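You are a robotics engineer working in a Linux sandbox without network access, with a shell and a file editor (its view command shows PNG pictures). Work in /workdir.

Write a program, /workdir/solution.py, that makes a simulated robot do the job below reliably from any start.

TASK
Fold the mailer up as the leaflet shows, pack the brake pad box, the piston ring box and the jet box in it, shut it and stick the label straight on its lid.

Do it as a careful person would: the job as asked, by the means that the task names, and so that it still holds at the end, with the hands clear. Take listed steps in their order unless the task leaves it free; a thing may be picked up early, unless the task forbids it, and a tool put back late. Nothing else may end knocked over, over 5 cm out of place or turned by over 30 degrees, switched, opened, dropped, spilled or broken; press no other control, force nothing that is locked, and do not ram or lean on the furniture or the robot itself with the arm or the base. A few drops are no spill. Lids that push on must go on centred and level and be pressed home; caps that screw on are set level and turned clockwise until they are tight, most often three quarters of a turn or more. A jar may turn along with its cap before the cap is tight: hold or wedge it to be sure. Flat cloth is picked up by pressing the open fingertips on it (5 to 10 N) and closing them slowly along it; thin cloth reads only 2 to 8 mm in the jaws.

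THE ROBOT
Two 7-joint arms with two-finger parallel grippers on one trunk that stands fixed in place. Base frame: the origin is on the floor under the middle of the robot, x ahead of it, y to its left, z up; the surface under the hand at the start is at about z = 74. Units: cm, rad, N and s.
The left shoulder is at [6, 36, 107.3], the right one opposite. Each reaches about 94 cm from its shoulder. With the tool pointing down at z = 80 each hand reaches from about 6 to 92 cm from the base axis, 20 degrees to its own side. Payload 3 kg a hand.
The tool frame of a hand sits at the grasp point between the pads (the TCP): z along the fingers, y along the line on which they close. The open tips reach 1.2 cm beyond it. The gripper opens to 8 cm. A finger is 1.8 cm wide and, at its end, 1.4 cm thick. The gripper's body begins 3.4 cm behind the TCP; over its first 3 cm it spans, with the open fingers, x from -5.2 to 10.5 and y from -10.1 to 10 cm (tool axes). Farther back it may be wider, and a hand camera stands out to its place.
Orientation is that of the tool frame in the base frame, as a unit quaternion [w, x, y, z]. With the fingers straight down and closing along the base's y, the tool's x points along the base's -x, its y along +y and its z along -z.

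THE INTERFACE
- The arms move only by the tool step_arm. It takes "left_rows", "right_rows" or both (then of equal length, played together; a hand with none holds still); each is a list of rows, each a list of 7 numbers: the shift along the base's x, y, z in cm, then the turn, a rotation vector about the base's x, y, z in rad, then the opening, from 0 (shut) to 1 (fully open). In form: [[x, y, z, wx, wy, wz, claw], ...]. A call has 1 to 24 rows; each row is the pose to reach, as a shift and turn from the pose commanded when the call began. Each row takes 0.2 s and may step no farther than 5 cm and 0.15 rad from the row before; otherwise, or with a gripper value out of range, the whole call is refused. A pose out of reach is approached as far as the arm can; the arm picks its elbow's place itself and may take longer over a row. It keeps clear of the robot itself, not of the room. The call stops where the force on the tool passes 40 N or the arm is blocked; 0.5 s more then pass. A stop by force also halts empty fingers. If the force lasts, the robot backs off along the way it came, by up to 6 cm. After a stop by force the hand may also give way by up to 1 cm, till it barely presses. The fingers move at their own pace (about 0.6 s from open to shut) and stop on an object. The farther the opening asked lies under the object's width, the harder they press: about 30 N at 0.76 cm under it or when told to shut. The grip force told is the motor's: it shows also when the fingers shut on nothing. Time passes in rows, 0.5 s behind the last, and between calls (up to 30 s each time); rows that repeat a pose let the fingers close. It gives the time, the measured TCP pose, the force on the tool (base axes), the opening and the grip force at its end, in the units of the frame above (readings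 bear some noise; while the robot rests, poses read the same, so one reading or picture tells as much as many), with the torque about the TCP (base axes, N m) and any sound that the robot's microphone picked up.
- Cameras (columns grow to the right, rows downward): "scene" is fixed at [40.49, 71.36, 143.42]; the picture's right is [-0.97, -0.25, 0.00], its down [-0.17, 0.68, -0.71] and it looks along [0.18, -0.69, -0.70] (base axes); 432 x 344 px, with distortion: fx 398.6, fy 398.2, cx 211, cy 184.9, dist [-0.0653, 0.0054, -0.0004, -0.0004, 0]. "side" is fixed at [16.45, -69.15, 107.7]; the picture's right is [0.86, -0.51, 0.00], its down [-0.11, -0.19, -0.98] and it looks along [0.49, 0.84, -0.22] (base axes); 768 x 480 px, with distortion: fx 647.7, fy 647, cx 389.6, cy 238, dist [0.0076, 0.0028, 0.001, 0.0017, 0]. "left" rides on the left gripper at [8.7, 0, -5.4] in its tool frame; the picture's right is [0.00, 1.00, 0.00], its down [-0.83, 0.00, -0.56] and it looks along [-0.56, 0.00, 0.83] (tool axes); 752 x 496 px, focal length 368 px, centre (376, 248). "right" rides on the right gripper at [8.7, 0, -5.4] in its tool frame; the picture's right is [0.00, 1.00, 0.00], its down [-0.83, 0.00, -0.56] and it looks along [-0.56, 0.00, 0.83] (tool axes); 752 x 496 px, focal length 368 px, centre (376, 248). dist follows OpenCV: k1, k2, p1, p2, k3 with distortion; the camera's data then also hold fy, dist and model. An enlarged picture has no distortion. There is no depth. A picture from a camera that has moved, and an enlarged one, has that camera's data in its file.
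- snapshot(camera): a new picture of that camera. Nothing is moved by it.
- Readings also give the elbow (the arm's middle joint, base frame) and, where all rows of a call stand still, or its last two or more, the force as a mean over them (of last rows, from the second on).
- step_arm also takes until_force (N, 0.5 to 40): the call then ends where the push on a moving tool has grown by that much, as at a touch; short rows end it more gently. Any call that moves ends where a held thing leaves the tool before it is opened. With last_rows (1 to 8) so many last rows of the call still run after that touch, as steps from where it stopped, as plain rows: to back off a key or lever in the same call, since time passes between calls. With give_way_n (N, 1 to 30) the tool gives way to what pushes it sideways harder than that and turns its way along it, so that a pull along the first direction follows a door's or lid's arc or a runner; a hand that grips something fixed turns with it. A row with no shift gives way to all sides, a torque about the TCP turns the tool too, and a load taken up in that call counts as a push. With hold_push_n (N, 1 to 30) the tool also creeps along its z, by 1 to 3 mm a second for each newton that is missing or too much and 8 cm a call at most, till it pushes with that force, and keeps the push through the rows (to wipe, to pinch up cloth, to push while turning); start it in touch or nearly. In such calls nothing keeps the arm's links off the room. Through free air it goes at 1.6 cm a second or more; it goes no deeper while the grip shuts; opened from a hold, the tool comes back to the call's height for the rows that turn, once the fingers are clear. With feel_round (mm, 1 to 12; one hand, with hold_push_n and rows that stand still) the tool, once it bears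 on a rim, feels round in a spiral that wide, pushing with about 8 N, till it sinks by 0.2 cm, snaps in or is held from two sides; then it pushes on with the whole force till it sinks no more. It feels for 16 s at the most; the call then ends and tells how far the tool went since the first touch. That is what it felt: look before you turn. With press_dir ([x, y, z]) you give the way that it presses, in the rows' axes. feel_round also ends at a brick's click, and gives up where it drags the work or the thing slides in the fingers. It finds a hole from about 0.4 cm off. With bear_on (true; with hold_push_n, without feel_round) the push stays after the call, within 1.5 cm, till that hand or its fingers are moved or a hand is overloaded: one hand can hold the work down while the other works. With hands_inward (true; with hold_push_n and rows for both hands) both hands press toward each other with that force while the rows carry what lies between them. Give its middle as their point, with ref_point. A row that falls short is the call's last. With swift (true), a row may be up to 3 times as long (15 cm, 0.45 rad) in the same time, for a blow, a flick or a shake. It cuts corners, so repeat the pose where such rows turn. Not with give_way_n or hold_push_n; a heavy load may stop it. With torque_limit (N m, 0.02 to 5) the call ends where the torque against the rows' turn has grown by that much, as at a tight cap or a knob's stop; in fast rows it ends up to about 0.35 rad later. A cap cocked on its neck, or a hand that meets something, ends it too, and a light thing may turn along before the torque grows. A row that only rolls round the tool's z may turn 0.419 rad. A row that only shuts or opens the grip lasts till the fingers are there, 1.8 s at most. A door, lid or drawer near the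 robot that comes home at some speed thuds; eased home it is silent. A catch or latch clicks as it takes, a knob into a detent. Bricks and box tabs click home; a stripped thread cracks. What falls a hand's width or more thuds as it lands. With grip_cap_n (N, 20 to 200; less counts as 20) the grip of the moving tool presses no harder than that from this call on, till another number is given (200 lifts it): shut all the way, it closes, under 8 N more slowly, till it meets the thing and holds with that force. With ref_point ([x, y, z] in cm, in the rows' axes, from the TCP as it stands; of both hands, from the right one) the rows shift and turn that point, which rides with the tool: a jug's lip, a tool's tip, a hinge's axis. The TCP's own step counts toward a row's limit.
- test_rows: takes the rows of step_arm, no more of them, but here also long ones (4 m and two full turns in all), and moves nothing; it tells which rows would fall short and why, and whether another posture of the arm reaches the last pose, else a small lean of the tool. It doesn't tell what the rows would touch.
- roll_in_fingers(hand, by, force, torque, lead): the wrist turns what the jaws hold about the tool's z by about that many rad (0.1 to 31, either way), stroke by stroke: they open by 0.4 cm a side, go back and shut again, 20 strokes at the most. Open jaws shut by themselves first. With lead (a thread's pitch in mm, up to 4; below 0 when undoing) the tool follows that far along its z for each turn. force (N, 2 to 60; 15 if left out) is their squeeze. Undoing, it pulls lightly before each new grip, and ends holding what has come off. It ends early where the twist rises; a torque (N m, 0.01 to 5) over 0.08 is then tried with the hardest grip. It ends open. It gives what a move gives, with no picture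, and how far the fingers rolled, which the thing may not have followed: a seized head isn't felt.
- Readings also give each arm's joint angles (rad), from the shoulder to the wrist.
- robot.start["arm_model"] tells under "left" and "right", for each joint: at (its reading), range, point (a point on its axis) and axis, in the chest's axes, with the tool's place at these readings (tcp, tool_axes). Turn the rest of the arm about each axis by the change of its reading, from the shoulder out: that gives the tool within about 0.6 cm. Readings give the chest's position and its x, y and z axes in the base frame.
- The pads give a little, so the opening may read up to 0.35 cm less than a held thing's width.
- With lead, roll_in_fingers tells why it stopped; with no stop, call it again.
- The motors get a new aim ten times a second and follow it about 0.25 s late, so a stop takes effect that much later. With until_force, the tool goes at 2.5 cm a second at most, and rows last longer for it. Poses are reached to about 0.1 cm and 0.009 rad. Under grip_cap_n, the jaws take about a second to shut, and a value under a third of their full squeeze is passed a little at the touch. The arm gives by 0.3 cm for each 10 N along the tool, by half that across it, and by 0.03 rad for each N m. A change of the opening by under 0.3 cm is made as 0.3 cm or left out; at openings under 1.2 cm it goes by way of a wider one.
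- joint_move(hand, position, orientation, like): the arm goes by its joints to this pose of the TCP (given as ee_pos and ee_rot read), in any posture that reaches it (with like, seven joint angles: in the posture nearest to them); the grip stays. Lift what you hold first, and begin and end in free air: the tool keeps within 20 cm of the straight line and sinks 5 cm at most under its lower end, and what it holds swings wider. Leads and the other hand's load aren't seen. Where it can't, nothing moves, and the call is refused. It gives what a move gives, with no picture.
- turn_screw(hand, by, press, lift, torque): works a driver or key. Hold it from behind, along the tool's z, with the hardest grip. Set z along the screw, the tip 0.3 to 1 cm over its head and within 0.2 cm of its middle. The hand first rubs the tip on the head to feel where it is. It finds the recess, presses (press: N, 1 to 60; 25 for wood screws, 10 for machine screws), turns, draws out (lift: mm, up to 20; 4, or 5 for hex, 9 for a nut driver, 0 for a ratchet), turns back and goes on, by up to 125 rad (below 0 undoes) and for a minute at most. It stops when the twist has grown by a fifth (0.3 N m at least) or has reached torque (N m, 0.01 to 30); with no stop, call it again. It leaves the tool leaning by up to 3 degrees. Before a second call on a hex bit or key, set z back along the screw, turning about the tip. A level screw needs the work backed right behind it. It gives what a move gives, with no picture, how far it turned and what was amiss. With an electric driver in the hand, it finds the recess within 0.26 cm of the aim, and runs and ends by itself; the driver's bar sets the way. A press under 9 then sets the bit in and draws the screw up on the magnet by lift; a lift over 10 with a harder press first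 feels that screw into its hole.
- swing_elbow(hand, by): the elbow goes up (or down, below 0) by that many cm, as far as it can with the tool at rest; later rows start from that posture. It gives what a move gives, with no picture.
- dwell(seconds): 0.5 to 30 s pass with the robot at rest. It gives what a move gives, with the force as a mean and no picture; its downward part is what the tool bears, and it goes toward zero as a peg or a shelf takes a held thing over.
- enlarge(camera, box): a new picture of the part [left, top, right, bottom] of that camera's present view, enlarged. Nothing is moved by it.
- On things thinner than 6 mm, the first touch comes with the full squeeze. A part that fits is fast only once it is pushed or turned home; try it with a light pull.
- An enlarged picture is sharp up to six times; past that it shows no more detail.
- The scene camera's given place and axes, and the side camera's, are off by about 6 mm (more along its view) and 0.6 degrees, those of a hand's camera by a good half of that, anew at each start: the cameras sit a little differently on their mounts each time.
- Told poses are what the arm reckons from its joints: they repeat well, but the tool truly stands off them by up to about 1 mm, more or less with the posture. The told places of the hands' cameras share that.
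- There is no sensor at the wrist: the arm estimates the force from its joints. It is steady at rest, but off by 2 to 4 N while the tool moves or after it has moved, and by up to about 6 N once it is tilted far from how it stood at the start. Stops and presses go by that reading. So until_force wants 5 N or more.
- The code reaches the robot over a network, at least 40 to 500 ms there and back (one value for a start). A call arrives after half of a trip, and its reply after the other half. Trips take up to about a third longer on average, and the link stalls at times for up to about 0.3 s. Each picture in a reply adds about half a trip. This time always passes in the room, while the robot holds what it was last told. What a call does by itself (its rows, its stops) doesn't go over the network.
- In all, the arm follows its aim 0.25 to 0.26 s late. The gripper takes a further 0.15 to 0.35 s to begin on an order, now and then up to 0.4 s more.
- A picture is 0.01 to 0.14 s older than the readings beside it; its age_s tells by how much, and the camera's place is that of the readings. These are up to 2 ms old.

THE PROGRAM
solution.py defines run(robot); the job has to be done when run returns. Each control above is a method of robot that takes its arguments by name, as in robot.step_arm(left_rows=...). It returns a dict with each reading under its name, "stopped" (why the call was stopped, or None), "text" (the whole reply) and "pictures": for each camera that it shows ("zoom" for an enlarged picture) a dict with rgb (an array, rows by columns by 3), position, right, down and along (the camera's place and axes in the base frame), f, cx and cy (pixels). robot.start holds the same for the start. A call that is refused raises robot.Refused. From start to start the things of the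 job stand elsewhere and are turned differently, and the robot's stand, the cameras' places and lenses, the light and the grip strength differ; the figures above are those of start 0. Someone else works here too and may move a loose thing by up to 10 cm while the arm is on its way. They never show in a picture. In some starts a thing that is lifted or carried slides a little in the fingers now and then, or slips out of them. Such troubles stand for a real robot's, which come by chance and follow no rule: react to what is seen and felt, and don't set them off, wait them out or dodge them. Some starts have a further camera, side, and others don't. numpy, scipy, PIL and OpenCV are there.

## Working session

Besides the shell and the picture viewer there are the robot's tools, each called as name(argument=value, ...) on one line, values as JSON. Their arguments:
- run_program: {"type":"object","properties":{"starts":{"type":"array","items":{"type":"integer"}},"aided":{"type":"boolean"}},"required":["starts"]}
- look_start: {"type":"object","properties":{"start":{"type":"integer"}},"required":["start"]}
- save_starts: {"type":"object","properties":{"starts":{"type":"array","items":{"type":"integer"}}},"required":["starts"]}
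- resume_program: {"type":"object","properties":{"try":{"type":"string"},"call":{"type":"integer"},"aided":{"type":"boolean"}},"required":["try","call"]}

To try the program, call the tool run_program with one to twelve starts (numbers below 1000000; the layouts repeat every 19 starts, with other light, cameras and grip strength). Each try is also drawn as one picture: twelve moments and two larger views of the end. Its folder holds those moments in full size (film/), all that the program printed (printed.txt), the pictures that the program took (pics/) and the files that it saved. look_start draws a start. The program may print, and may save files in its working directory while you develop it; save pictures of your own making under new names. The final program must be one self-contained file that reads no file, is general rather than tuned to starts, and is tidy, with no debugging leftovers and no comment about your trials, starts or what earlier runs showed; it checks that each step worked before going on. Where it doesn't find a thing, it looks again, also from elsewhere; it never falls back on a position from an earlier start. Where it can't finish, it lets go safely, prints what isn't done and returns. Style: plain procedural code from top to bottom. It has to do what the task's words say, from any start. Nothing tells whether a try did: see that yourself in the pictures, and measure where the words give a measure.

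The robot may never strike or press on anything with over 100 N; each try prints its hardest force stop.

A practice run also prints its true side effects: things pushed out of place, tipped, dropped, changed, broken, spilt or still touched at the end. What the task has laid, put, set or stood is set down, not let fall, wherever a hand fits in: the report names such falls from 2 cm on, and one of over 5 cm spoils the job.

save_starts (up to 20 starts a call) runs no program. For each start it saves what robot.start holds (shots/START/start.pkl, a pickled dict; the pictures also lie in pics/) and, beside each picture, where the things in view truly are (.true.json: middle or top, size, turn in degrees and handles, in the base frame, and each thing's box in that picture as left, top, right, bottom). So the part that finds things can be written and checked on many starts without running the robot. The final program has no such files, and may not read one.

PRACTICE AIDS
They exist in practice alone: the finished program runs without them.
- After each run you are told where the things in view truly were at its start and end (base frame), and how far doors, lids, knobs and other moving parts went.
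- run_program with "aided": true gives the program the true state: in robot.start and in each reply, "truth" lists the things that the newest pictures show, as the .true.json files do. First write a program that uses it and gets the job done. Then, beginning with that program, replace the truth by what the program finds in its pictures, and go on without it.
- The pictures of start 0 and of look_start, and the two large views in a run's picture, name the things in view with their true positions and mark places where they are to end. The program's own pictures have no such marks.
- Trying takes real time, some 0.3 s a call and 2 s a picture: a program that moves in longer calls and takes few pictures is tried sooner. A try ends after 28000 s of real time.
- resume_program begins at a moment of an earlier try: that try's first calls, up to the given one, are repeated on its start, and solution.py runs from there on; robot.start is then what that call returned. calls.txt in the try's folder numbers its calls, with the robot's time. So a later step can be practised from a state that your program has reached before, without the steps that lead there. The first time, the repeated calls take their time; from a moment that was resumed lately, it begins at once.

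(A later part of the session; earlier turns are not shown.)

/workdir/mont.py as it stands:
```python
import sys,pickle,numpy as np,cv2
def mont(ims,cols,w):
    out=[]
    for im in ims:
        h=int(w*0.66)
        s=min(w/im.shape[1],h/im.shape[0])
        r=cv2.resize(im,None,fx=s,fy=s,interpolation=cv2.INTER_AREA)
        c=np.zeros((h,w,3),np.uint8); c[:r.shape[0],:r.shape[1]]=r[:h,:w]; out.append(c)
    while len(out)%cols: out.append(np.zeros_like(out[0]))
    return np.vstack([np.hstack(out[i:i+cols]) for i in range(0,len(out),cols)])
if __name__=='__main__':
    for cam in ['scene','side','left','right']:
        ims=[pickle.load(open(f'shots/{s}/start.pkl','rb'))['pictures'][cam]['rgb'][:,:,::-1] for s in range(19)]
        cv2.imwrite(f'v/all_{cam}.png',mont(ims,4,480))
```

run_program(starts=[171,172,173,174,175,176,177,178,179,180])

```text
start 171: the program ran to its end; ended at 1093 s after 471 calls; force stops 0; side effects: none; picture: runs/141_start171/film.png
truly, at the start (base frame, cm): mailer middle [49.4, 1.0, 74.1], turned -87.0 degrees; brake pad box middle [58.8, 34.4, 74.9], turned -2.0 degrees; mailer inside top [49.8, 1.0, 74.3], turned -87.0 degrees; piston ring box middle [67.0, 32.9, 74.8], turned -112.0 degrees; jet box middle [69.6, 21.7, 74.8], turned -85.0 degrees; label middle [71.1, -24.0, 81.5], turned -107.0 degrees; mailer right outer wall middle [50.1, -12.4, 74.1], turned to 0.0 degrees (shut 90.0, open 0.0); mailer right front ear middle [40.5, -11.8, 74.1], turned to -0.0 degrees (shut 90.0, open 0.0); mailer right wall top middle [50.3, -16.3, 74.1], turned to 0.0 degrees (shut 90.0, open 0.0); mailer front wall middle [39.7, 0.4, 74.1], turned to 0.0 degrees (shut 90.0, open 0.0); mailer right back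 ear middle [59.6, -10.7, 74.1], turned to 0.0 degrees (shut 90.0, open 0.0); mailer right inner wall middle [50.6, -20.1, 74.1], turned to 0.0 degrees (shut 90.0, open 0.0); mailer back wall middle [59.1, 1.5, 74.1], turned to -0.0 degrees (shut 90.0, open 0.0); mailer right lid wing middle [69.3, -9.3, 74.1], turned to 0.0 degrees (shut 90.0, open 0.0); mailer left outer wall middle [48.6, 14.3, 74.1], turned to 0.0 degrees (shut 90.0, open 0.0); mailer left front ear middle [39.1, 12.7, 74.1], turned to -0.0 degrees (shut 90.0, open 0.0)
truly, at the end (base frame, cm): mailer middle [46.5, 6.2, 74.1], turned -92.0 degrees; brake pad box middle [46.5, 10.1, 75.2], turned 86.0 degrees; mailer inside top [46.9, 6.2, 74.3], turned -92.0 degrees; piston ring box middle [48.6, 2.7, 75.1], turned -93.0 degrees; jet box middle [43.7, 3.5, 75.1], turned -1.0 degrees; label middle [46.5, 4.1, 81.2], turned -92.0 degrees; mailer right wall top middle [46.2, -3.3, 81.3], turned to 88.3 degrees (shut 90.0, open 0.0); mailer left wall top middle [46.7, 15.7, 81.3], turned to 89.4 degrees (shut 90.0, open 0.0); mailer right outer wall middle [46.2, -3.7, 77.7], turned to 89.6 degrees (shut 90.0, open 0.0); mailer left outer wall middle [46.7, 16.0, 77.7], turned to 89.6 degrees (shut 90.0, open 0.0); mailer right front ear middle [42.8, -3.2, 77.6], turned to 89.9 degrees (shut 90.0, open 0.0); mailer left lid wing middle [46.8, 14.5, 78.4], turned to 98.3 degrees (shut 90.0, open 0.0); mailer left front ear middle [43.3, 15.8, 77.6], turned to 89.9 degrees (shut 90.0, open 0.0); mailer right lid wing middle [46.4, -1.9, 78.4], turned to 103.1 degrees (shut 90.0, open 0.0); mailer right inner wall middle [46.2, -2.9, 77.8], turned to 91.1 degrees (shut 90.0, open 0.0); mailer left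 inner wall middle [46.7, 15.3, 77.8], turned to 90.0 degrees (shut 90.0, open 0.0)
truly, parts that move: mailer right outer wall turns from 90 (shut) to 0 (open) degrees: 0 at the start, -0.2 to 90.6 on the way, 89.6 at the end; mailer right front ear turns from 90 (shut) to 0 (open) degrees: -0 at the start, -33.3 to 172 on the way, 89.9 at the end; mailer right wall top turns from 90 (shut) to 0 (open) degrees: 0 at the start, -0.3 to 99.2 on the way, 88.3 at the end; mailer front wall turns from 90 (shut) to 0 (open) degrees: 0 at the start, -36 to 149.5 on the way, 89.4 at the end; mailer right back ear turns from 90 (shut) to 0 (open) degrees: 0 at the start, 0 to 172 on the way, 89.7 at the end; mailer right inner wall turns from 90 (shut) to 0 (open) degrees: 0 at the start, 0 to 109.7 on the way, 91.1 at the end; mailer back wall turns from 90 (shut) to 0 (open) degrees: -0 at the start, -0 to 134.2 on the way, 90.7 at the end; mailer right lid wing turns from 90 (shut) to 0 (open) degrees: 0 at the start, -5.3 to 172 on the way, 103.1 at the end
The mailer is folded, packed, shut and labelled.

start 172: the program ran to its end; ended at 1133 s after 480 calls; force stops 0; side effects: none; picture: runs/141_start172/film.png
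truly, at the start (base frame, cm): mailer middle [47.1, -10.3, 74.1], turned -109.0 degrees; brake pad box middle [66.4, 17.9, 74.9], turned 38.0 degrees; mailer inside top [47.5, -10.5, 74.3], turned -109.0 degrees; piston ring box middle [81.3, 20.3, 74.8], turned -135.0 degrees; jet box middle [65.6, 5.8, 74.8], turned -105.0 degrees; label middle [64.3, -38.9, 81.5], turned -89.0 degrees; mailer right back ear middle [52.2, -25.1, 74.1], turned to 0.0 degrees (shut 90.0, open 0.0); mailer right lid wing middle [61.7, -27.4, 74.1], turned to 0.0 degrees (shut 90.0, open 0.0); mailer back wall middle [56.3, -13.5, 74.1], turned to -0.0 degrees (shut 90.0, open 0.0); mailer right outer wall middle [42.8, -23.0, 74.1], turned to 0.0 degrees (shut 90.0, open 0.0); mailer lid middle [65.3, -16.6, 74.1], turned to -0.0 degrees (shut 90.0, open 0.0); mailer right wall top middle [41.5, -26.7, 74.1], turned to 0.0 degrees (shut 90.0, open 0.0); mailer right inner wall middle [40.3, -30.3, 74.1], turned to 0.0 degrees (shut 90.0, open 0.0); label feeder middle [68.3, -38.9, 77.7], turned -89.0 degrees; mailer tuck flap middle [74.0, -19.6, 74.1], turned to -0.0 degrees (shut 90.0, open 0.0); mailer left inner wall middle [54.0, 9.6, 74.1], turned to 0.0 degrees (shut 90.0, open 0.0)
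truly, at the end (base frame, cm): mailer middle [46.7, -2.0, 74.1], turned -92.0 degrees; brake pad box middle [46.7, 2.1, 75.2], turned 88.0 degrees; mailer inside top [47.1, -2.0, 74.3], turned -92.0 degrees; piston ring box middle [49.0, -5.5, 75.1], turned -95.0 degrees; jet box middle [44.0, -4.5, 75.1], turned -3.0 degrees; label middle [46.8, -3.8, 81.2], turned -91.0 degrees; mailer right wall top middle [46.4, -11.5, 81.3], turned to 89.2 degrees (shut 90.0, open 0.0); mailer left wall top middle [46.9, 7.5, 81.3], turned to 89.1 degrees (shut 90.0, open 0.0); mailer right outer wall middle [46.4, -11.9, 77.7], turned to 89.6 degrees (shut 90.0, open 0.0); mailer left outer wall middle [46.9, 7.8, 77.7], turned to 89.6 degrees (shut 90.0, open 0.0); mailer right front ear middle [43.0, -11.4, 77.6], turned to 90.0 degrees (shut 90.0, open 0.0); mailer right lid wing middle [46.6, -10.1, 78.4], turned to 103.1 degrees (shut 90.0, open 0.0); mailer right inner wall middle [46.4, -11.1, 77.8], turned to 90.2 degrees (shut 90.0, open 0.0); mailer left lid wing middle [47.0, 6.3, 78.4], turned to 97.7 degrees (shut 90.0, open 0.0); mailer left front ear middle [43.5, 7.6, 77.6], turned to 90.0 degrees (shut 90.0, open 0.0); mailer left inner wall middle [46.9, 7.1, 77.8], turned to 90.3 degrees (shut 90.0, open 0.0)
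truly, parts that move: mailer right back ear turns from 90 (shut) to 0 (open) degrees: 0 at the start, 0 to 172 on the way, 89.8 at the end; mailer right lid wing turns from 90 (shut) to 0 (open) degrees: 0 at the start, -5.2 to 172 on the way, 103.1 at the end; mailer back wall turns from 90 (shut) to 0 (open) degrees: -0 at the start, -0 to 133.6 on the way, 90.7 at the end; mailer right outer wall turns from 90 (shut) to 0 (open) degrees: 0 at the start, -0.4 to 90.6 on the way, 89.6 at the end; mailer lid turns from 90 (shut) to 0 (open) degrees: -0 at the start, -7.7 to 91.5 on the way, 91.5 at the end; mailer right wall top turns from 90 (shut) to 0 (open) degrees: 0 at the start, -0.3 to 98.2 on the way, 89.2 at the end; mailer right inner wall turns from 90 (shut) to 0 (open) degrees: 0 at the start, 0 to 105.4 on the way, 90.2 at the end; mailer tuck flap turns from 90 (shut) to 0 (open) degrees: -0 at the start, -0.7 to 114.4 on the way, 88.1 at the end
The mailer is folded, packed, shut and labelled.

start 173: the program ran to its end; ended at 1161 s after 481 calls; force stops 0; side effects: none; picture: runs/141_start173/film.png
truly, at the start (base frame, cm): mailer middle [42.6, 0.1, 74.1], turned -99.0 degrees; brake pad box middle [62.1, 26.0, 74.9], turned -91.0 degrees; mailer inside top [43.0, 0.0, 74.3], turned -99.0 degrees; piston ring box middle [72.3, 24.9, 74.8], turned -158.0 degrees; jet box middle [70.1, 15.6, 74.8], turned -111.0 degrees; label middle [63.6, -29.5, 81.5], turned -84.0 degrees; label feeder middle [67.6, -29.1, 77.7], turned -84.0 degrees; mailer right lid wing middle [59.7, -14.3, 74.1], turned to 0.0 degrees (shut 90.0, open 0.0); mailer left inner wall middle [46.0, 20.9, 74.1], turned to 0.0 degrees (shut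 90.0, open 0.0); mailer left wall top middle [45.4, 17.1, 74.1], turned to 0.0 degrees (shut 90.0, open 0.0); mailer left back ear middle [54.0, 10.6, 74.1], turned to 0.0 degrees (shut 90.0, open 0.0); mailer left outer wall middle [44.7, 13.3, 74.1], turned to 0.0 degrees (shut 90.0, open 0.0); mailer right back ear middle [50.0, -13.6, 74.1], turned to 0.0 degrees (shut 90.0, open 0.0); mailer lid middle [61.6, -3.0, 74.1], turned to -0.0 degrees (shut 90.0, open 0.0); mailer tuck flap middle [70.6, -4.5, 74.1], turned to -0.0 degrees (shut 90.0, open 0.0); mailer left lid wing middle [63.4, 8.2, 74.1], turned to 0.0 degrees (shut 90.0, open 0.0)
truly, at the end (base frame, cm): mailer middle [46.4, 0.4, 74.1], turned -92.0 degrees; brake pad box middle [46.5, 4.5, 75.2], turned -94.0 degrees; mailer inside top [46.8, 0.4, 74.3], turned -92.0 degrees; piston ring box middle [48.8, -3.1, 75.1], turned -94.0 degrees; jet box middle [43.7, -2.2, 75.1], turned -3.0 degrees; label middle [46.4, -1.6, 81.2], turned -93.0 degrees; mailer right wall top middle [46.0, -9.1, 81.3], turned to 87.8 degrees (shut 90.0, open 0.0); mailer left wall top middle [46.7, 9.9, 81.3], turned to 89.6 degrees (shut 90.0, open 0.0); mailer right outer wall middle [46.0, -9.4, 77.7], turned to 89.6 degrees (shut 90.0, open 0.0); mailer left outer wall middle [46.8, 10.3, 77.7], turned to 89.6 degrees (shut 90.0, open 0.0); mailer right front ear middle [42.6, -8.9, 77.6], turned to 89.9 degrees (shut 90.0, open 0.0); mailer left lid wing middle [46.8, 8.8, 78.4], turned to 97.4 degrees (shut 90.0, open 0.0); mailer right lid wing middle [46.2, -7.7, 78.4], turned to 103.1 degrees (shut 90.0, open 0.0); mailer right inner wall middle [46.1, -8.7, 77.8], turned to 91.6 degrees (shut 90.0, open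 0.0); mailer left front ear middle [43.3, 10.0, 77.6], turned to 89.9 degrees (shut 90.0, open 0.0); mailer left inner wall middle [46.7, 9.6, 77.8], turned to 89.8 degrees (shut 90.0, open 0.0)
truly, parts that move: mailer right lid wing turns from 90 (shut) to 0 (open) degrees: 0 at the start, -4.6 to 172 on the way, 103.1 at the end; mailer left inner wall turns from 90 (shut) to 0 (open) degrees: 0 at the start, 0 to 106.5 on the way, 89.8 at the end; mailer left wall top turns from 90 (shut) to 0 (open) degrees: 0 at the start, -0.3 to 99.1 on the way, 89.6 at the end; mailer left back ear turns from 90 (shut) to 0 (open) degrees: 0 at the start, 0 to 172 on the way, 89.8 at the end; mailer left outer wall turns from 90 (shut) to 0 (open) degrees: 0 at the start, -0.2 to 90.7 on the way, 89.6 at the end; mailer right back ear turns from 90 (shut) to 0 (open) degrees: 0 at the start, 0 to 172 on the way, 89.8 at the end; mailer lid turns from 90 (shut) to 0 (open) degrees: -0 at the start, -4.4 to 91.5 on the way, 91.5 at the end; mailer tuck flap turns from 90 (shut) to 0 (open) degrees: -0 at the start, -1 to 114.4 on the way, 88.1 at the end
The mailer is folded, packed, shut and labelled.

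start 174: the program ran to its end; ended at 1052 s after 468 calls; force stops 0; side effects: none; picture: runs/141_start174/film.png
truly, at the start (base frame, cm): mailer middle [48.6, -11.9, 74.1], turned -72.0 degrees; brake pad box middle [54.6, 18.9, 74.9], turned -107.0 degrees; mailer inside top [49.0, -11.7, 74.3], turned -72.0 degrees; piston ring box middle [74.1, 15.2, 74.8], turned 80.0 degrees; jet box middle [64.2, 17.4, 74.8], turned 9.0 degrees; label middle [60.6, -40.9, 81.5], turned -61.0 degrees; label feeder middle [64.2, -38.9, 77.7], turned -61.0 degrees; mailer right inner wall middle [55.3, -31.9, 74.1], turned to -0.0 degrees (shut 90.0, open 0.0); mailer right wall top middle [54.1, -28.3, 74.2], turned to -0.0 degrees (shut 90.0, open 0.0); mailer right outer wall middle [52.8, -24.6, 74.1], turned to 0.0 degrees (shut 90.0, open 0.0); mailer left lid wing middle [63.3, 5.0, 74.2], turned to 0.0 degrees (shut 90.0, open 0.0); mailer right back ear middle [61.6, -20.5, 74.2], turned to 0.0 degrees (shut 90.0, open 0.0); mailer left back ear middle [53.8, 2.8, 74.2], turned to 0.0 degrees (shut 90.0, open 0.0); mailer right front ear middle [43.4, -26.5, 74.1], turned to -0.0 degrees (shut 90.0, open 0.0); washed float bowl middle [58.0, -55.5, 75.8], turned -90.0 degrees; mailer right lid wing middle [70.5, -16.6, 74.2], turned to 0.0 degrees (shut 90.0, open 0.0)
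truly, at the end (base frame, cm): mailer middle [46.2, -2.0, 74.1], turned -92.0 degrees; brake pad box middle [46.6, 2.1, 75.2], turned -98.0 degrees; mailer inside top [46.6, -2.0, 74.3], turned -92.0 degrees; piston ring box middle [48.8, -5.8, 75.1], turned 84.0 degrees; jet box middle [43.6, -4.6, 75.1], turned -3.0 degrees; label middle [46.3, -4.2, 81.2], turned -92.0 degrees; mailer right wall top middle [46.0, -11.5, 81.3], turned to 88.3 degrees (shut 90.0, open 0.0); mailer left wall top middle [46.5, 7.5, 81.3], turned to 88.2 degrees (shut 90.0, open 0.0); mailer right outer wall middle [46.0, -11.9, 77.7], turned to 89.6 degrees (shut 90.0, open 0.0); mailer left outer wall middle [46.5, 7.8, 77.7], turned to 89.6 degrees (shut 90.0, open 0.0); mailer right front ear middle [42.5, -11.4, 77.6], turned to 89.9 degrees (shut 90.0, open 0.0); mailer left lid wing middle [46.6, 6.3, 78.4], turned to 98.1 degrees (shut 90.0, open 0.0); mailer right lid wing middle [46.1, -10.1, 78.4], turned to 103.1 degrees (shut 90.0, open 0.0); mailer right inner wall middle [46.0, -11.2, 77.8], turned to 91.1 degrees (shut 90.0, open 0.0); mailer left front ear middle [43.1, 7.6, 77.6], turned to 90.0 degrees (shut 90.0, open 0.0); mailer left inner wall middle [46.5, 7.1, 77.8], turned to 91.2 degrees (shut 90.0, open 0.0)
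truly, parts that move: mailer right inner wall turns from 90 (shut) to 0 (open) degrees: -0 at the start, -0 to 110.5 on the way, 91.1 at the end; mailer right wall top turns from 90 (shut) to 0 (open) degrees: -0 at the start, -0.3 to 98.9 on the way, 88.3 at the end; mailer right outer wall turns from 90 (shut) to 0 (open) degrees: 0 at the start, -1.3 to 90.6 on the way, 89.6 at the end; mailer left lid wing turns from 90 (shut) to 0 (open) degrees: 0 at the start, -6.9 to 165.2 on the way, 98.1 at the end; mailer right back ear turns from 90 (shut) to 0 (open) degrees: 0 at the start, 0 to 172 on the way, 89.7 at the end; mailer left back ear turns from 90 (shut) to 0 (open) degrees: 0 at the start, 0 to 172 on the way, 90 at the end; mailer right front ear turns from 90 (shut) to 0 (open) degrees: -0 at the start, -40.3 to 172 on the way, 89.9 at the end; mailer right lid wing turns from 90 (shut) to 0 (open) degrees: 0 at the start, -5.3 to 172 on the way, 103.1 at the end
The mailer is folded, packed, shut and labelled.

start 175: the program ran to its end; ended at 1140 s after 501 calls; force stops 1, the hardest at 46 N; side effects: none; picture: runs/141_start175/film.png
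truly, at the start (base frame, cm): mailer middle [45.8, 4.1, 74.1], turned -92.0 degrees; brake pad box middle [60.4, 34.5, 74.9], turned -105.0 degrees; mailer inside top [46.2, 4.1, 74.3], turned -92.0 degrees; piston ring box middle [71.7, 23.6, 74.8], turned 62.0 degrees; jet box middle [59.4, 24.1, 74.8], turned -101.0 degrees; label middle [63.5, -21.7, 81.5], turned -92.0 degrees; mailer left inner wall middle [46.5, 25.2, 74.1], turned to 0.0 degrees (shut 90.0, open 0.0); mailer left wall top middle [46.3, 21.4, 74.1], turned to 0.0 degrees (shut 90.0, open 0.0); mailer left outer wall middle [46.2, 17.5, 74.1], turned to 0.0 degrees (shut 90.0, open 0.0); label feeder middle [67.6, -21.9, 77.7], turned -92.0 degrees; mailer left back ear middle [55.7, 16.0, 74.1], turned to 0.0 degrees (shut 90.0, open 0.0); mailer left front ear middle [36.6, 16.6, 74.1], turned to -0.0 degrees (shut 90.0, open 0.0); mailer right back ear middle [55.0, -8.5, 74.1], turned to 0.0 degrees (shut 90.0, open 0.0); mailer right lid wing middle [64.7, -7.9, 74.1], turned to 0.0 degrees (shut 90.0, open 0.0); mailer right inner wall middle [45.1, -17.0, 74.1], turned to 0.0 degrees (shut 90.0, open 0.0); mailer left lid wing middle [65.4, 14.8, 74.1], turned to 0.0 degrees (shut 90.0, open 0.0)
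truly, at the end (base frame, cm): mailer middle [46.7, 8.5, 74.1], turned -93.0 degrees; brake pad box middle [47.1, 12.5, 75.2], turned -95.0 degrees; mailer inside top [47.1, 8.4, 74.3], turned -93.0 degrees; piston ring box middle [48.9, 4.7, 75.1], turned 85.0 degrees; jet box middle [44.0, 5.8, 75.1], turned -5.0 degrees; label middle [46.8, 6.5, 81.2], turned -93.0 degrees; mailer left wall top middle [47.2, 18.0, 81.3], turned to 89.6 degrees (shut 90.0, open 0.0); mailer right wall top middle [46.2, -1.0, 81.3], turned to 88.7 degrees (shut 90.0, open 0.0); mailer left outer wall middle [47.2, 18.3, 77.7], turned to 89.6 degrees (shut 90.0, open 0.0); mailer right outer wall middle [46.2, -1.4, 77.7], turned to 89.6 degrees (shut 90.0, open 0.0); mailer left lid wing middle [47.2, 16.8, 78.4], turned to 96.9 degrees (shut 90.0, open 0.0); mailer left front ear middle [43.8, 18.1, 77.6], turned to 90.0 degrees (shut 90.0, open 0.0); mailer left inner wall middle [47.1, 17.6, 77.8], turned to 89.8 degrees (shut 90.0, open 0.0); mailer right front ear middle [42.8, -0.8, 77.6], turned to 89.9 degrees (shut 90.0, open 0.0); mailer right lid wing middle [46.4, 0.4, 78.4], turned to 103.1 degrees (shut 90.0, open 0.0); mailer right inner wall middle [46.2, -0.7, 77.8], turned to 90.7 degrees (shut 90.0, open 0.0)
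truly, parts that move: mailer left inner wall turns from 90 (shut) to 0 (open) degrees: 0 at the start, 0 to 110 on the way, 89.8 at the end; mailer left wall top turns from 90 (shut) to 0 (open) degrees: 0 at the start, -0.3 to 99.2 on the way, 89.6 at the end; mailer left outer wall turns from 90 (shut) to 0 (open) degrees: 0 at the start, -0.8 to 90.7 on the way, 89.6 at the end; mailer left back ear turns from 90 (shut) to 0 (open) degrees: 0 at the start, 0 to 172 on the way, 89.9 at the end; mailer left front ear turns from 90 (shut) to 0 (open) degrees: -0 at the start, -43.1 to 172 on the way, 90 at the end; mailer right back ear turns from 90 (shut) to 0 (open) degrees: 0 at the start, 0 to 172 on the way, 89.7 at the end; mailer right lid wing turns from 90 (shut) to 0 (open) degrees: 0 at the start, -5.1 to 172 on the way, 103.1 at the end; mailer right inner wall turns from 90 (shut) to 0 (open) degrees: 0 at the start, 0 to 108.9 on the way, 90.7 at the end
The mailer is folded, packed, shut and labelled.

start 176: the program ran to its end; ended at 1088 s after 478 calls; force stops 0; side effects: none; picture: runs/141_start176/film.png
truly, at the start (base frame, cm): mailer middle [46.9, -9.7, 74.1], turned -107.0 degrees; brake pad box middle [67.8, 14.3, 74.9], turned 109.0 degrees; mailer inside top [47.3, -9.8, 74.3], turned -107.0 degrees; piston ring box middle [78.2, 11.8, 74.8], turned 150.0 degrees; jet box middle [51.7, 18.9, 74.8], turned -130.0 degrees; label middle [72.9, -38.5, 81.5], turned -90.0 degrees; mailer right back ear middle [52.5, -24.2, 74.1], turned to 0.0 degrees (shut 90.0, open 0.0); mailer right lid wing middle [62.0, -26.2, 74.1], turned to 0.0 degrees (shut 90.0, open 0.0); mailer back wall middle [56.2, -12.5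, 74.1], turned to -0.0 degrees (shut 90.0, open 0.0); mailer lid middle [65.3, -15.3, 74.1], turned to -0.0 degrees (shut 90.0, open 0.0); mailer right outer wall middle [43.0, -22.5, 74.1], turned to 0.0 degrees (shut 90.0, open 0.0); mailer right wall top middle [41.9, -26.2, 74.1], turned to 0.0 degrees (shut 90.0, open 0.0); mailer left inner wall middle [53.1, 10.5, 74.1], turned to 0.0 degrees (shut 90.0, open 0.0); mailer right inner wall middle [40.8, -29.9, 74.1], turned to 0.0 degrees (shut 90.0, open 0.0); mailer tuck flap middle [74.1, -18.0, 74.1], turned to -0.0 degrees (shut 90.0, open 0.0); mailer left wall top middle [52.0, 6.9, 74.1], turned to 0.0 degrees (shut 90.0, open 0.0)
truly, at the end (base frame, cm): mailer middle [46.0, -2.3, 74.1], turned -91.0 degrees; brake pad box middle [46.1, 1.6, 75.2], turned 87.0 degrees; mailer inside top [46.4, -2.3, 74.3], turned -91.0 degrees; piston ring box middle [48.3, -5.8, 75.1], turned 177.0 degrees; jet box middle [43.2, -5.1, 75.1], turned -2.0 degrees; label middle [46.0, -4.2, 81.2], turned -91.0 degrees; mailer right wall top middle [45.8, -11.8, 81.3], turned to 88.9 degrees (shut 90.0, open 0.0); mailer left wall top middle [46.2, 7.2, 81.3], turned to 87.8 degrees (shut 90.0, open 0.0); mailer right outer wall middle [45.8, -12.2, 77.7], turned to 89.6 degrees (shut 90.0, open 0.0); mailer left outer wall middle [46.2, 7.5, 77.7], turned to 89.6 degrees (shut 90.0, open 0.0); mailer right front ear middle [42.4, -11.7, 77.6], turned to 89.8 degrees (shut 90.0, open 0.0); mailer right lid wing middle [46.0, -10.4, 78.4], turned to 103.1 degrees (shut 90.0, open 0.0); mailer right inner wall middle [45.8, -11.4, 77.8], turned to 90.5 degrees (shut 90.0, open 0.0); mailer left lid wing middle [46.3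, 6.0, 78.4], turned to 97.9 degrees (shut 90.0, open 0.0); mailer left front ear middle [42.8, 7.3, 77.6], turned to 90.0 degrees (shut 90.0, open 0.0); mailer left inner wall middle [46.2, 6.8, 77.8], turned to 91.7 degrees (shut 90.0, open 0.0)
truly, parts that move: mailer right back ear turns from 90 (shut) to 0 (open) degrees: 0 at the start, 0 to 172 on the way, 89.7 at the end; mailer right lid wing turns from 90 (shut) to 0 (open) degrees: 0 at the start, -5.1 to 172 on the way, 103.1 at the end; mailer back wall turns from 90 (shut) to 0 (open) degrees: -0 at the start, -0 to 133.2 on the way, 90.8 at the end; mailer lid turns from 90 (shut) to 0 (open) degrees: -0 at the start, -7.2 to 91.5 on the way, 91.4 at the end; mailer right outer wall turns from 90 (shut) to 0 (open) degrees: 0 at the start, -1.2 to 90.6 on the way, 89.6 at the end; mailer right wall top turns from 90 (shut) to 0 (open) degrees: 0 at the start, -0.3 to 98 on the way, 88.9 at the end; mailer left inner wall turns from 90 (shut) to 0 (open) degrees: 0 at the start, 0 to 108.7 on the way, 91.7 at the end; mailer right inner wall turns from 90 (shut) to 0 (open) degrees: 0 at the start, -0.1 to 107.5 on the way, 90.5 at the end
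The mailer is folded, packed, shut and labelled.

start 177: the program ran to its end; ended at 1124 s after 498 calls; force stops 0; side effects: none; picture: runs/141_start177/film.png
truly, at the start (base frame, cm): mailer middle [48.4, 0.9, 74.1], turned -102.0 degrees; brake pad box middle [62.2, 22.8, 74.9], turned 179.0 degrees; mailer inside top [48.8, 0.9, 74.3], turned -102.0 degrees; piston ring box middle [72.0, 20.1, 74.8], turned 33.0 degrees; jet box middle [76.2, 30.4, 74.8], turned -9.0 degrees; label middle [59.6, -23.3, 81.5], turned -120.0 degrees; mailer left inner wall middle [52.7, 21.6, 74.1], turned to 0.0 degrees (shut 90.0, open 0.0); mailer right back ear middle [55.3, -13.0, 74.1], turned to 0.0 degrees (shut 90.0, open 0.0); mailer right lid wing middle [65.0, -14.1, 74.1], turned to 0.0 degrees (shut 90.0, open 0.0); label feeder middle [63.1, -25.3, 77.7], turned -120.0 degrees; mailer left wall top middle [51.9, 17.9, 74.1], turned to 0.0 degrees (shut 90.0, open 0.0); mailer left front ear middle [41.5, 14.9, 74.1], turned to -0.0 degrees (shut 90.0, open 0.0); mailer back wall middle [57.9, -1.0, 74.1], turned to -0.0 degrees (shut 90.0, open 0.0); mailer lid middle [67.2, -2.9, 74.1], turned to -0.0 degrees (shut 90.0, open 0.0); mailer left outer wall middle [51.1, 14.1, 74.1], turned to 0.0 degrees (shut 90.0, open 0.0); mailer right outer wall middle [45.7, -12.2, 74.1], turned to 0.0 degrees (shut 90.0, open 0.0)
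truly, at the end (base frame, cm): mailer middle [46.3, 6.3, 74.1], turned -92.0 degrees; brake pad box middle [46.8, 10.0, 75.2], turned -94.0 degrees; mailer inside top [46.7, 6.3, 74.3], turned -92.0 degrees; piston ring box middle [48.8, 2.4, 75.1], turned 84.0 degrees; jet box middle [43.9, 3.5, 75.1], turned -4.0 degrees; label middle [46.6, 4.5, 81.2], turned -92.0 degrees; mailer right wall top middle [45.9, -3.2, 81.3], turned to 88.9 degrees (shut 90.0, open 0.0); mailer left wall top middle [46.7, 15.8, 81.3], turned to 89.2 degrees (shut 90.0, open 0.0); mailer right outer wall middle [45.9, -3.5, 77.7], turned to 89.6 degrees (shut 90.0, open 0.0); mailer left outer wall middle [46.7, 16.2, 77.7], turned to 89.6 degrees (shut 90.0, open 0.0); mailer right front ear middle [42.5, -3.0, 77.6], turned to 90.0 degrees (shut 90.0, open 0.0); mailer right lid wing middle [46.1, -1.8, 78.4], turned to 103.1 degrees (shut 90.0, open 0.0); mailer right inner wall middle [46.0, -2.8, 77.8], turned to 90.5 degrees (shut 90.0, open 0.0); mailer left lid wing middle [46.8, 14.7, 78.4], turned to 97.5 degrees (shut 90.0, open 0.0); mailer left front ear middle [43.3, 15.9, 77.6], turned to 90.0 degrees (shut 90.0, open 0.0); mailer left inner wall middle [46.7, 15.4, 77.8], turned to 90.2 degrees (shut 90.0, open 0.0)
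truly, parts that move: mailer left inner wall turns from 90 (shut) to 0 (open) degrees: 0 at the start, 0 to 109.3 on the way, 90.2 at the end; mailer right back ear turns from 90 (shut) to 0 (open) degrees: 0 at the start, 0 to 172 on the way, 89.8 at the end; mailer right lid wing turns from 90 (shut) to 0 (open) degrees: 0 at the start, -4.5 to 172 on the way, 103.1 at the end; mailer left wall top turns from 90 (shut) to 0 (open) degrees: 0 at the start, -0.3 to 98.9 on the way, 89.2 at the end; mailer left front ear turns from 90 (shut) to 0 (open) degrees: -0 at the start, -49.3 to 172 on the way, 90 at the end; mailer back wall turns from 90 (shut) to 0 (open) degrees: -0 at the start, -0 to 132.8 on the way, 90.7 at the end; mailer lid turns from 90 (shut) to 0 (open) degrees: -0 at the start, -7.2 to 91.5 on the way, 91.5 at the end; mailer left outer wall turns from 90 (shut) to 0 (open) degrees: 0 at the start, -1.3 to 90.7 on the way, 89.6 at the end
The mailer is folded, packed, shut and labelled.

start 178: the program ran to its end; ended at 1156 s after 488 calls; force stops 0; side effects: none; picture: runs/141_start178/film.png
truly, at the start (base frame, cm): mailer middle [51.0, 3.2, 74.1], turned -100.0 degrees; brake pad box middle [71.4, 26.2, 74.9], turned 83.0 degrees; mailer inside top [51.4, 3.2, 74.3], turned -100.0 degrees; piston ring box middle [83.5, 27.6, 74.8], turned -4.0 degrees; jet box middle [71.8, 19.0, 74.8], turned -95.0 degrees; label middle [73.2, -24.6, 81.5], turned -99.0 degrees; mailer right inner wall middle [47.5, -17.6, 74.1], turned to 0.0 degrees (shut 90.0, open 0.0); mailer right wall top middle [48.1, -13.8, 74.1], turned to 0.0 degrees (shut 90.0, open 0.0); mailer right outer wall middle [48.7, -10.0,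 74.1], turned to 0.0 degrees (shut 90.0, open 0.0); mailer right back ear middle [58.4, -10.4, 74.1], turned to 0.0 degrees (shut 90.0, open 0.0); mailer left inner wall middle [54.5, 24.0, 74.1], turned to 0.0 degrees (shut 90.0, open 0.0); mailer left wall top middle [53.9, 20.3, 74.1], turned to 0.0 degrees (shut 90.0, open 0.0); mailer right front ear middle [39.5, -7.3, 74.1], turned to -0.0 degrees (shut 90.0, open 0.0); mailer left outer wall middle [53.2, 16.4, 74.1], turned to 0.0 degrees (shut 90.0, open 0.0); mailer right lid wing middle [68.1, -11.2, 74.1], turned to 0.0 degrees (shut 90.0, open 0.0); mailer left front ear middle [43.6, 16.9, 74.1], turned to -0.0 degrees (shut 90.0, open 0.0)
truly, at the end (base frame, cm): mailer middle [49.1, 5.5, 74.1], turned -92.0 degrees; brake pad box middle [49.5, 9.4, 75.2], turned 86.0 degrees; mailer inside top [49.5, 5.5, 74.3], turned -92.0 degrees; piston ring box middle [51.6, 2.1, 75.1], turned -4.0 degrees; jet box middle [46.5, 2.8, 75.1], turned -2.0 degrees; label middle [49.4, 3.4, 81.2], turned -93.0 degrees; mailer right wall top middle [48.8, -4.0, 81.3], turned to 89.3 degrees (shut 90.0, open 0.0); mailer left wall top middle [49.4, 15.0, 81.3], turned to 89.2 degrees (shut 90.0, open 0.0); mailer right outer wall middle [48.8, -4.3, 77.7], turned to 89.6 degrees (shut 90.0, open 0.0); mailer left outer wall middle [49.4, 15.4, 77.7], turned to 89.6 degrees (shut 90.0, open 0.0); mailer right front ear middle [45.4, -3.8, 77.6], turned to 90.0 degrees (shut 90.0, open 0.0); mailer left lid wing middle [49.5, 13.8, 78.4], turned to 98.3 degrees (shut 90.0, open 0.0); mailer left front ear middle [46.0, 15.1, 77.6], turned to 90.0 degrees (shut 90.0, open 0.0); mailer right lid wing middle [49.0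, -2.6, 78.4], turned to 103.1 degrees (shut 90.0, open 0.0); mailer right inner wall middle [48.8, -3.6, 77.8], turned to 90.2 degrees (shut 90.0, open 0.0); mailer left inner wall middle [49.4, 14.7, 77.8], turned to 90.2 degrees (shut 90.0, open 0.0)
truly, parts that move: mailer right inner wall turns from 90 (shut) to 0 (open) degrees: 0 at the start, 0 to 103.4 on the way, 90.2 at the end; mailer right wall top turns from 90 (shut) to 0 (open) degrees: 0 at the start, -0.3 to 99.2 on the way, 89.3 at the end; mailer right outer wall turns from 90 (shut) to 0 (open) degrees: 0 at the start, -0.8 to 90.6 on the way, 89.6 at the end; mailer right back ear turns from 90 (shut) to 0 (open) degrees: 0 at the start, 0 to 172 on the way, 90 at the end; mailer left inner wall turns from 90 (shut) to 0 (open) degrees: 0 at the start, 0 to 105.8 on the way, 90.2 at the end; mailer left wall top turns from 90 (shut) to 0 (open) degrees: 0 at the start, -0.3 to 99.1 on the way, 89.2 at the end; mailer right front ear turns from 90 (shut) to 0 (open) degrees: -0 at the start, -43.2 to 172 on the way, 90 at the end; mailer left outer wall turns from 90 (shut) to 0 (open) degrees: 0 at the start, -1.3 to 90.7 on the way, 89.6 at the end
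The mailer is folded, packed, shut and labelled.

start 179: the program ran to its end; ended at 749 s after 288 calls; force stops 0; side effects: none; picture: runs/141_start179/film.png
truly, at the start (base frame, cm): mailer middle [45.6, -2.4, 74.1], turned -100.0 degrees; brake pad box middle [70.9, 18.4, 74.9], turned -85.0 degrees; mailer inside top [45.9, -2.5, 74.3], turned -100.0 degrees; piston ring box middle [78.8, 4.8, 74.8], turned 106.0 degrees; jet box middle [85.3, 19.2, 74.8], turned -116.0 degrees; label middle [68.5, -32.7, 81.5], turned -121.0 degrees; label feeder middle [72.0, -34.8, 77.7], turned -121.0 degrees; mailer right lid wing middle [62.6, -16.9, 74.1], turned to 0.0 degrees (shut 90.0, open 0.0); mailer right back ear middle [52.9, -16.1, 74.1], turned to 0.0 degrees (shut 90.0, open 0.0); mailer left inner wall middle [49.2, 18.4, 74.1], turned to 0.0 degrees (shut 90.0, open 0.0); mailer right inner wall middle [41.9, -23.2, 74.1], turned to 0.0 degrees (shut 90.0, open 0.0); mailer right wall top middle [42.6, -19.4, 74.1], turned to 0.0 degrees (shut 90.0, open 0.0); mailer left wall top middle [48.5, 14.6, 74.1], turned to 0.0 degrees (shut 90.0, open 0.0); mailer right outer wall middle [43.3, -15.6, 74.1], turned to 0.0 degrees (shut 90.0, open 0.0); mailer lid middle [64.5, -5.7, 74.1], turned to -0.0 degrees (shut 90.0, open 0.0); mailer left back ear middle [57.1, 8.1, 74.1], turned to 0.0 degrees (shut 90.0, open 0.0)
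truly, at the end (base frame, cm): mailer middle [44.4, -11.2, 74.1], turned -89.0 degrees; brake pad box middle [70.9, 18.4, 74.9], turned -85.0 degrees; mailer inside top [44.8, -11.1, 74.3], turned -89.0 degrees; piston ring box middle [78.8, 4.8, 74.8], turned 106.0 degrees; jet box middle [85.3, 19.2, 74.8], turned -116.0 degrees; label middle [68.5, -32.7, 81.5], turned -121.0 degrees; mailer tuck flap middle [50.6, -11.0, 96.4], turned to 0.0 degrees (shut 90.0, open 0.0); mailer right lid wing middle [50.9, -22.4, 87.3], turned to -0.8 degrees (shut 90.0, open 0.0); mailer right wall top middle [44.7, -20.7, 81.3], turned to 89.4 degrees (shut 90.0, open 0.0); mailer lid middle [50.6, -11.0, 87.2], turned to 0.1 degrees (shut 90.0, open 0.0); mailer right front ear middle [41.3, -20.7, 77.6], turned to 89.6 degrees (shut 90.0, open 0.0); mailer right inner wall middle [44.7, -20.3, 77.8], turned to 90.0 degrees (shut 90.0, open 0.0); mailer right outer wall middle [44.7, -21.0, 77.7], turned to 89.6 degrees (shut 90.0, open 0.0); mailer front wall middle [38.3, -11.3, 77.7], turned to 90.1 degrees (shut 90.0, open 0.0); mailer right back ear middle [48.0, -20.6, 77.6], turned to 89.6 degrees (shut 90.0, open 0.0); mailer left wall top middle [44.2, -1.6, 81.3], turned to 88.2 degrees (shut 90.0, open 0.0)
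truly, parts that move: mailer right lid wing turns from 90 (shut) to 0 (open) degrees: 0 at the start, -5.2 to 0.2 on the way, -0.8 at the end; mailer right back ear turns from 90 (shut) to 0 (open) degrees: 0 at the start, 0 to 172 on the way, 89.6 at the end; mailer left inner wall turns from 90 (shut) to 0 (open) degrees: 0 at the start, 0 to 109.8 on the way, 91.1 at the end; mailer right inner wall turns from 90 (shut) to 0 (open) degrees: 0 at the start, 0 to 112.2 on the way, 90 at the end; mailer right wall top turns from 90 (shut) to 0 (open) degrees: 0 at the start, -0.3 to 98.8 on the way, 89.4 at the end; mailer left wall top turns from 90 (shut) to 0 (open) degrees: 0 at the start, -0.3 to 99.2 on the way, 88.2 at the end; mailer right outer wall turns from 90 (shut) to 0 (open) degrees: 0 at the start, -0.6 to 90.6 on the way, 89.6 at the end; mailer lid turns from 90 (shut) to 0 (open) degrees: -0 at the start, -8.1 to 2.7 on the way, 0.1 at the end
Stopped because the front wall clings to a finger. Not done: folding the mailer, packing the boxes, shutting the lid, sticking the label on.

start 180: the program ran to its end; ended at 1070 s after 491 calls; force stops 0; side effects: none; picture: runs/141_start180/film.png
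truly, at the start (base frame, cm): mailer middle [36.4, 14.7, 74.1], turned -100.0 degrees; brake pad box middle [54.9, 31.3, 74.9], turned -80.0 degrees; mailer inside top [36.8, 14.7, 74.3], turned -100.0 degrees; piston ring box middle [70.5, 35.0, 74.8], turned 149.0 degrees; jet box middle [69.9, 25.4, 74.8], turned 162.0 degrees; label middle [53.0, -18.5, 81.5], turned -111.0 degrees; mailer leaflet middle [82.4, 7.5, 88.5], turned -91.0 degrees; mailer left inner wall middle [40.1, 35.5, 74.1], turned to 0.0 degrees (shut 90.0, open 0.0); mailer left wall top middle [39.4, 31.8, 74.1], turned to 0.0 degrees (shut 90.0, open 0.0); mailer left outer wall middle [38.8, 27.9, 74.1], turned to 0.0 degrees (shut 90.0, open 0.0); mailer left back ear middle [48.0, 25.1, 74.1], turned to 0.0 degrees (shut 90.0, open 0.0); label feeder middle [56.7, -20.0, 77.7], turned -111.0 degrees; mailer tuck flap middle [64.4, 9.8, 74.1], turned to -0.0 degrees (shut 90.0, open 0.0); mailer left lid wing middle [57.4, 22.6, 74.1], turned to 0.0 degrees (shut 90.0, open 0.0); mailer right lid wing middle [53.4, 0.2, 74.1], turned to 0.0 degrees (shut 90.0, open 0.0); mailer left front ear middle [29.1, 28.5, 74.1], turned to -0.0 degrees (shut 90.0, open 0.0)
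truly, at the end (base frame, cm): mailer middle [46.5, 11.7, 74.1], turned -93.0 degrees; brake pad box middle [46.6, 15.7, 75.2], turned -94.0 degrees; mailer inside top [46.9, 11.7, 74.3], turned -93.0 degrees; piston ring box middle [48.7, 7.7, 75.1], turned 175.0 degrees; jet box middle [43.8, 9.0, 75.1], turned 176.0 degrees; label middle [46.6, 9.6, 81.2], turned -93.0 degrees; mailer left wall top middle [46.9, 21.2, 81.3], turned to 88.9 degrees (shut 90.0, open 0.0); mailer right wall top middle [46.1, 2.2, 81.3], turned to 88.9 degrees (shut 90.0, open 0.0); label feeder middle [56.7, -20.0, 77.7], turned -111.0 degrees; mailer left outer wall middle [46.9, 21.5, 77.7], turned to 89.6 degrees (shut 90.0, open 0.0); mailer right outer wall middle [46.0, 1.8, 77.7], turned to 89.6 degrees (shut 90.0, open 0.0); mailer left lid wing middle [47.0, 20.0, 78.4], turned to 98.2 degrees (shut 90.0, open 0.0); mailer left front ear middle [43.5, 21.3, 77.6], turned to 89.9 degrees (shut 90.0, open 0.0); mailer left inner wall middle [46.9, 20.8, 77.8], turned to 90.5 degrees (shut 90.0, open 0.0); mailer right front ear middle [42.6, 2.3, 77.6], turned to 90.0 degrees (shut 90.0, open 0.0); mailer right lid wing middle [46.3, 3.6, 78.4], turned to 103.1 degrees (shut 90.0, open 0.0)
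truly, parts that move: mailer left inner wall turns from 90 (shut) to 0 (open) degrees: 0 at the start, 0 to 111.6 on the way, 90.5 at the end; mailer left wall top turns from 90 (shut) to 0 (open) degrees: 0 at the start, -0.3 to 99.2 on the way, 88.9 at the end; mailer left outer wall turns from 90 (shut) to 0 (open) degrees: 0 at the start, -0.5 to 90.7 on the way, 89.6 at the end; mailer left back ear turns from 90 (shut) to 0 (open) degrees: 0 at the start, 0 to 172 on the way, 89.9 at the end; mailer tuck flap turns from 90 (shut) to 0 (open) degrees: -0 at the start, -0.9 to 114.4 on the way, 88.1 at the end; mailer left lid wing turns from 90 (shut) to 0 (open) degrees: 0 at the start, -7.1 to 164.9 on the way, 98.2 at the end; mailer right lid wing turns from 90 (shut) to 0 (open) degrees: 0 at the start, 0 to 172 on the way, 103.1 at the end; mailer left front ear turns from 90 (shut) to 0 (open) degrees: -0 at the start, -51.5 to 172 on the way, 89.9 at the end
The mailer is folded, packed, shut and labelled.
```

```bash
cd /workdir; cmp solution.py bak/final_141.py && echo same; grep -n "def looks_alike" -A14 solution.py; sed -n '/^def pinch/,/^def overhang/p' solution.py; tail -42 runs/141_start179/calls.txt | tr '\n' ';'; ls runs/141_start179/pics | grep png | tail -12 | tr '\n' ' '; cat t_alike.py; python3 - <<'EOF'
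from mont import *
import cv2, glob
fs=sorted(glob.glob('runs/141_start179/pics/*_right.png'))[-10:]
ims=[]
for f in fs[:4]+fs[-2:]:
    im=cv2.imread(f); cv2.putText(im,f[-13:-10],(5,30),0,1,(0,255,255),2); ims.append(im)
cv2.imwrite('v/a.png',mont(ims,2,600))
EOF
```

```text
same
215:def looks_alike(before, after):
216-    """Whether what stands just beyond the fingertips has stayed in its place between two pictures."""
217-    column, row = before["centre"].astype(int)
218-    patch = before["light"][row - 25:row + 80, column - 45:column + 45]
219-    around = after["light"][row - 35:row + 90, column - 70:column + 70]
220-    return cv2.matchTemplate(around, patch, cv2.TM_CCOEFF_NORMED).max() > 0.85
221-
222-
223-def find_steps(view, pixels, normals, reach, either_way):
224-    """For each point, the way along its normal to the clearest step down in light, and that step."""
225-    offsets = np.arange(-reach - 1, reach + 1.01, 0.5)
226-    profile = sample(view["light"], pixels[:, None] + offsets[:, None] * normals[:, None])
227-    drop = (profile[:, :-4] - profile[:, 4:]) / profile.mean(1, keepdims=True)
228-    drop = np.where(either_way[:, None], np.abs(drop), drop)
229-    offsets = offsets[2:-2]
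def pinch(hand, layers, what):
    """Shut a hand on so many layers of card; a stop by force halts the fingers, so they may be told again."""
    for _ in range(3):
        set_jaws(hand, 0, grip_cap_n=200)
        if -0.2 < opening(hand) - layers * CARD < 0.4:
            return
    raise Failed(f"the fingers missed {what}")


def unpinch(hand):
    """Ease the grip before the jaws part, since card that is squeezed hard clings to the pads."""
    move({hand: [(None, 0)] * 6}, grip_cap_n=20)
    move({hand: [(None, 1.3)] * 3})
    set_jaws(hand, 1.3, grip_cap_n=200)


def overhang(point):
247 684.3 s step_arm;248 684.8 s snapshot;249 686.9 s step_arm;250 688.7 s step_arm;251 689.2 s snapshot;252 691.6 s step_arm;253 693.5 s step_arm;254 694.9 s step_arm;255 696.7 s step_arm;256 697.1 s snapshot;257 699.2 s step_arm;258 701.0 s step_arm;259 701.5 s snapshot;260 703.8 s step_arm;261 705.6 s step_arm;262 707.0 s step_arm;263 708.9 s step_arm;264 709.3 s snapshot;265 711.6 s step_arm;266 713.3 s step_arm;267 713.7 s snapshot;268 716.0 s step_arm;269 717.7 s step_arm;270 719.1 s step_arm;271 721.0 s step_arm;272 721.4 s snapshot;273 723.4 s step_arm;274 725.1 s step_arm;275 725.6 s snapshot;276 727.9 s step_arm;277 729.9 s step_arm;278 731.2 s step_arm;279 733.3 s step_arm;280 733.8 s snapshot;281 736.0 s step_arm;282 737.5 s step_arm;283 738.8 s step_arm;284 741.0 s step_arm;285 743.1 s step_arm;286 744.8 s step_arm;287 746.9 s step_arm;288 748.9 s step_arm;215_right.png 258_left.png 287_right.png 293_right.png 296_right.png 301_right.png 304_right.png 309_right.png 312_right.png 318_right.png 321_right.png 326_right.png import glob,pickle,json,sys
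exec(''.join(open(f).read() for f in sorted(glob.glob('src/[a-h]_*.py'))))
def L(t):
    p,box,mt=pickle.load(open(f'runs/113_start151/s_{t}.pkl','rb')); return make_view(RIGHT,p)
def score(before,after):
    column, row = before["centre"].astype(int)
    patch = before["light"][row - 25:row + 80, column - 45:column + 45]
    around = after["light"][row - 35:row + 90, column - 70:column + 70]
    return cv2.matchTemplate(around, patch, cv2.TM_CCOEFF_NORMED).max()
for a,b in (('a','b'),('c0','d0'),('c1','d1'),('c2','d2')): print(a,b,score(L(a),L(b)))
# packed boxes as seen
def view_of(f):
    j=json.load(open(f[:-4]+'.json')); j['rgb']=cv2.imread(f)[:,:,::-1]; return make_view(LEFT,j)
for d in sorted(glob.glob('runs/10[78]_start*')):
    for f in sorted(glob.glob(d+'/pics/*_left.png'))[::-1][:8]:
        v=view_of(f); eye=v['told'][:3,3]
        job['box'],share=find_mailer(v,upright(eye[0]+11.5,eye[1]-2,74,-2),3)
        if share<0.6: continue
        fits={n:find_block(v,n,CARTONS[n],74+CARD,in_mailer) for n in CARTONS}
        if not all(fits.values()): continue
        out=[]
        for n,(fr,mis) in fits.items():
            c=apply(inverse(job['box'])@fr,corners(CARTONS[n]))
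            out.append('%s y%.1f..%.1f x%.1f m%.2f'%(n[0],c[:,1].min(),c[:,1].max(),c[:,0].min(),mis))
        print(d[-3:],*out,sep=' | '); break
```

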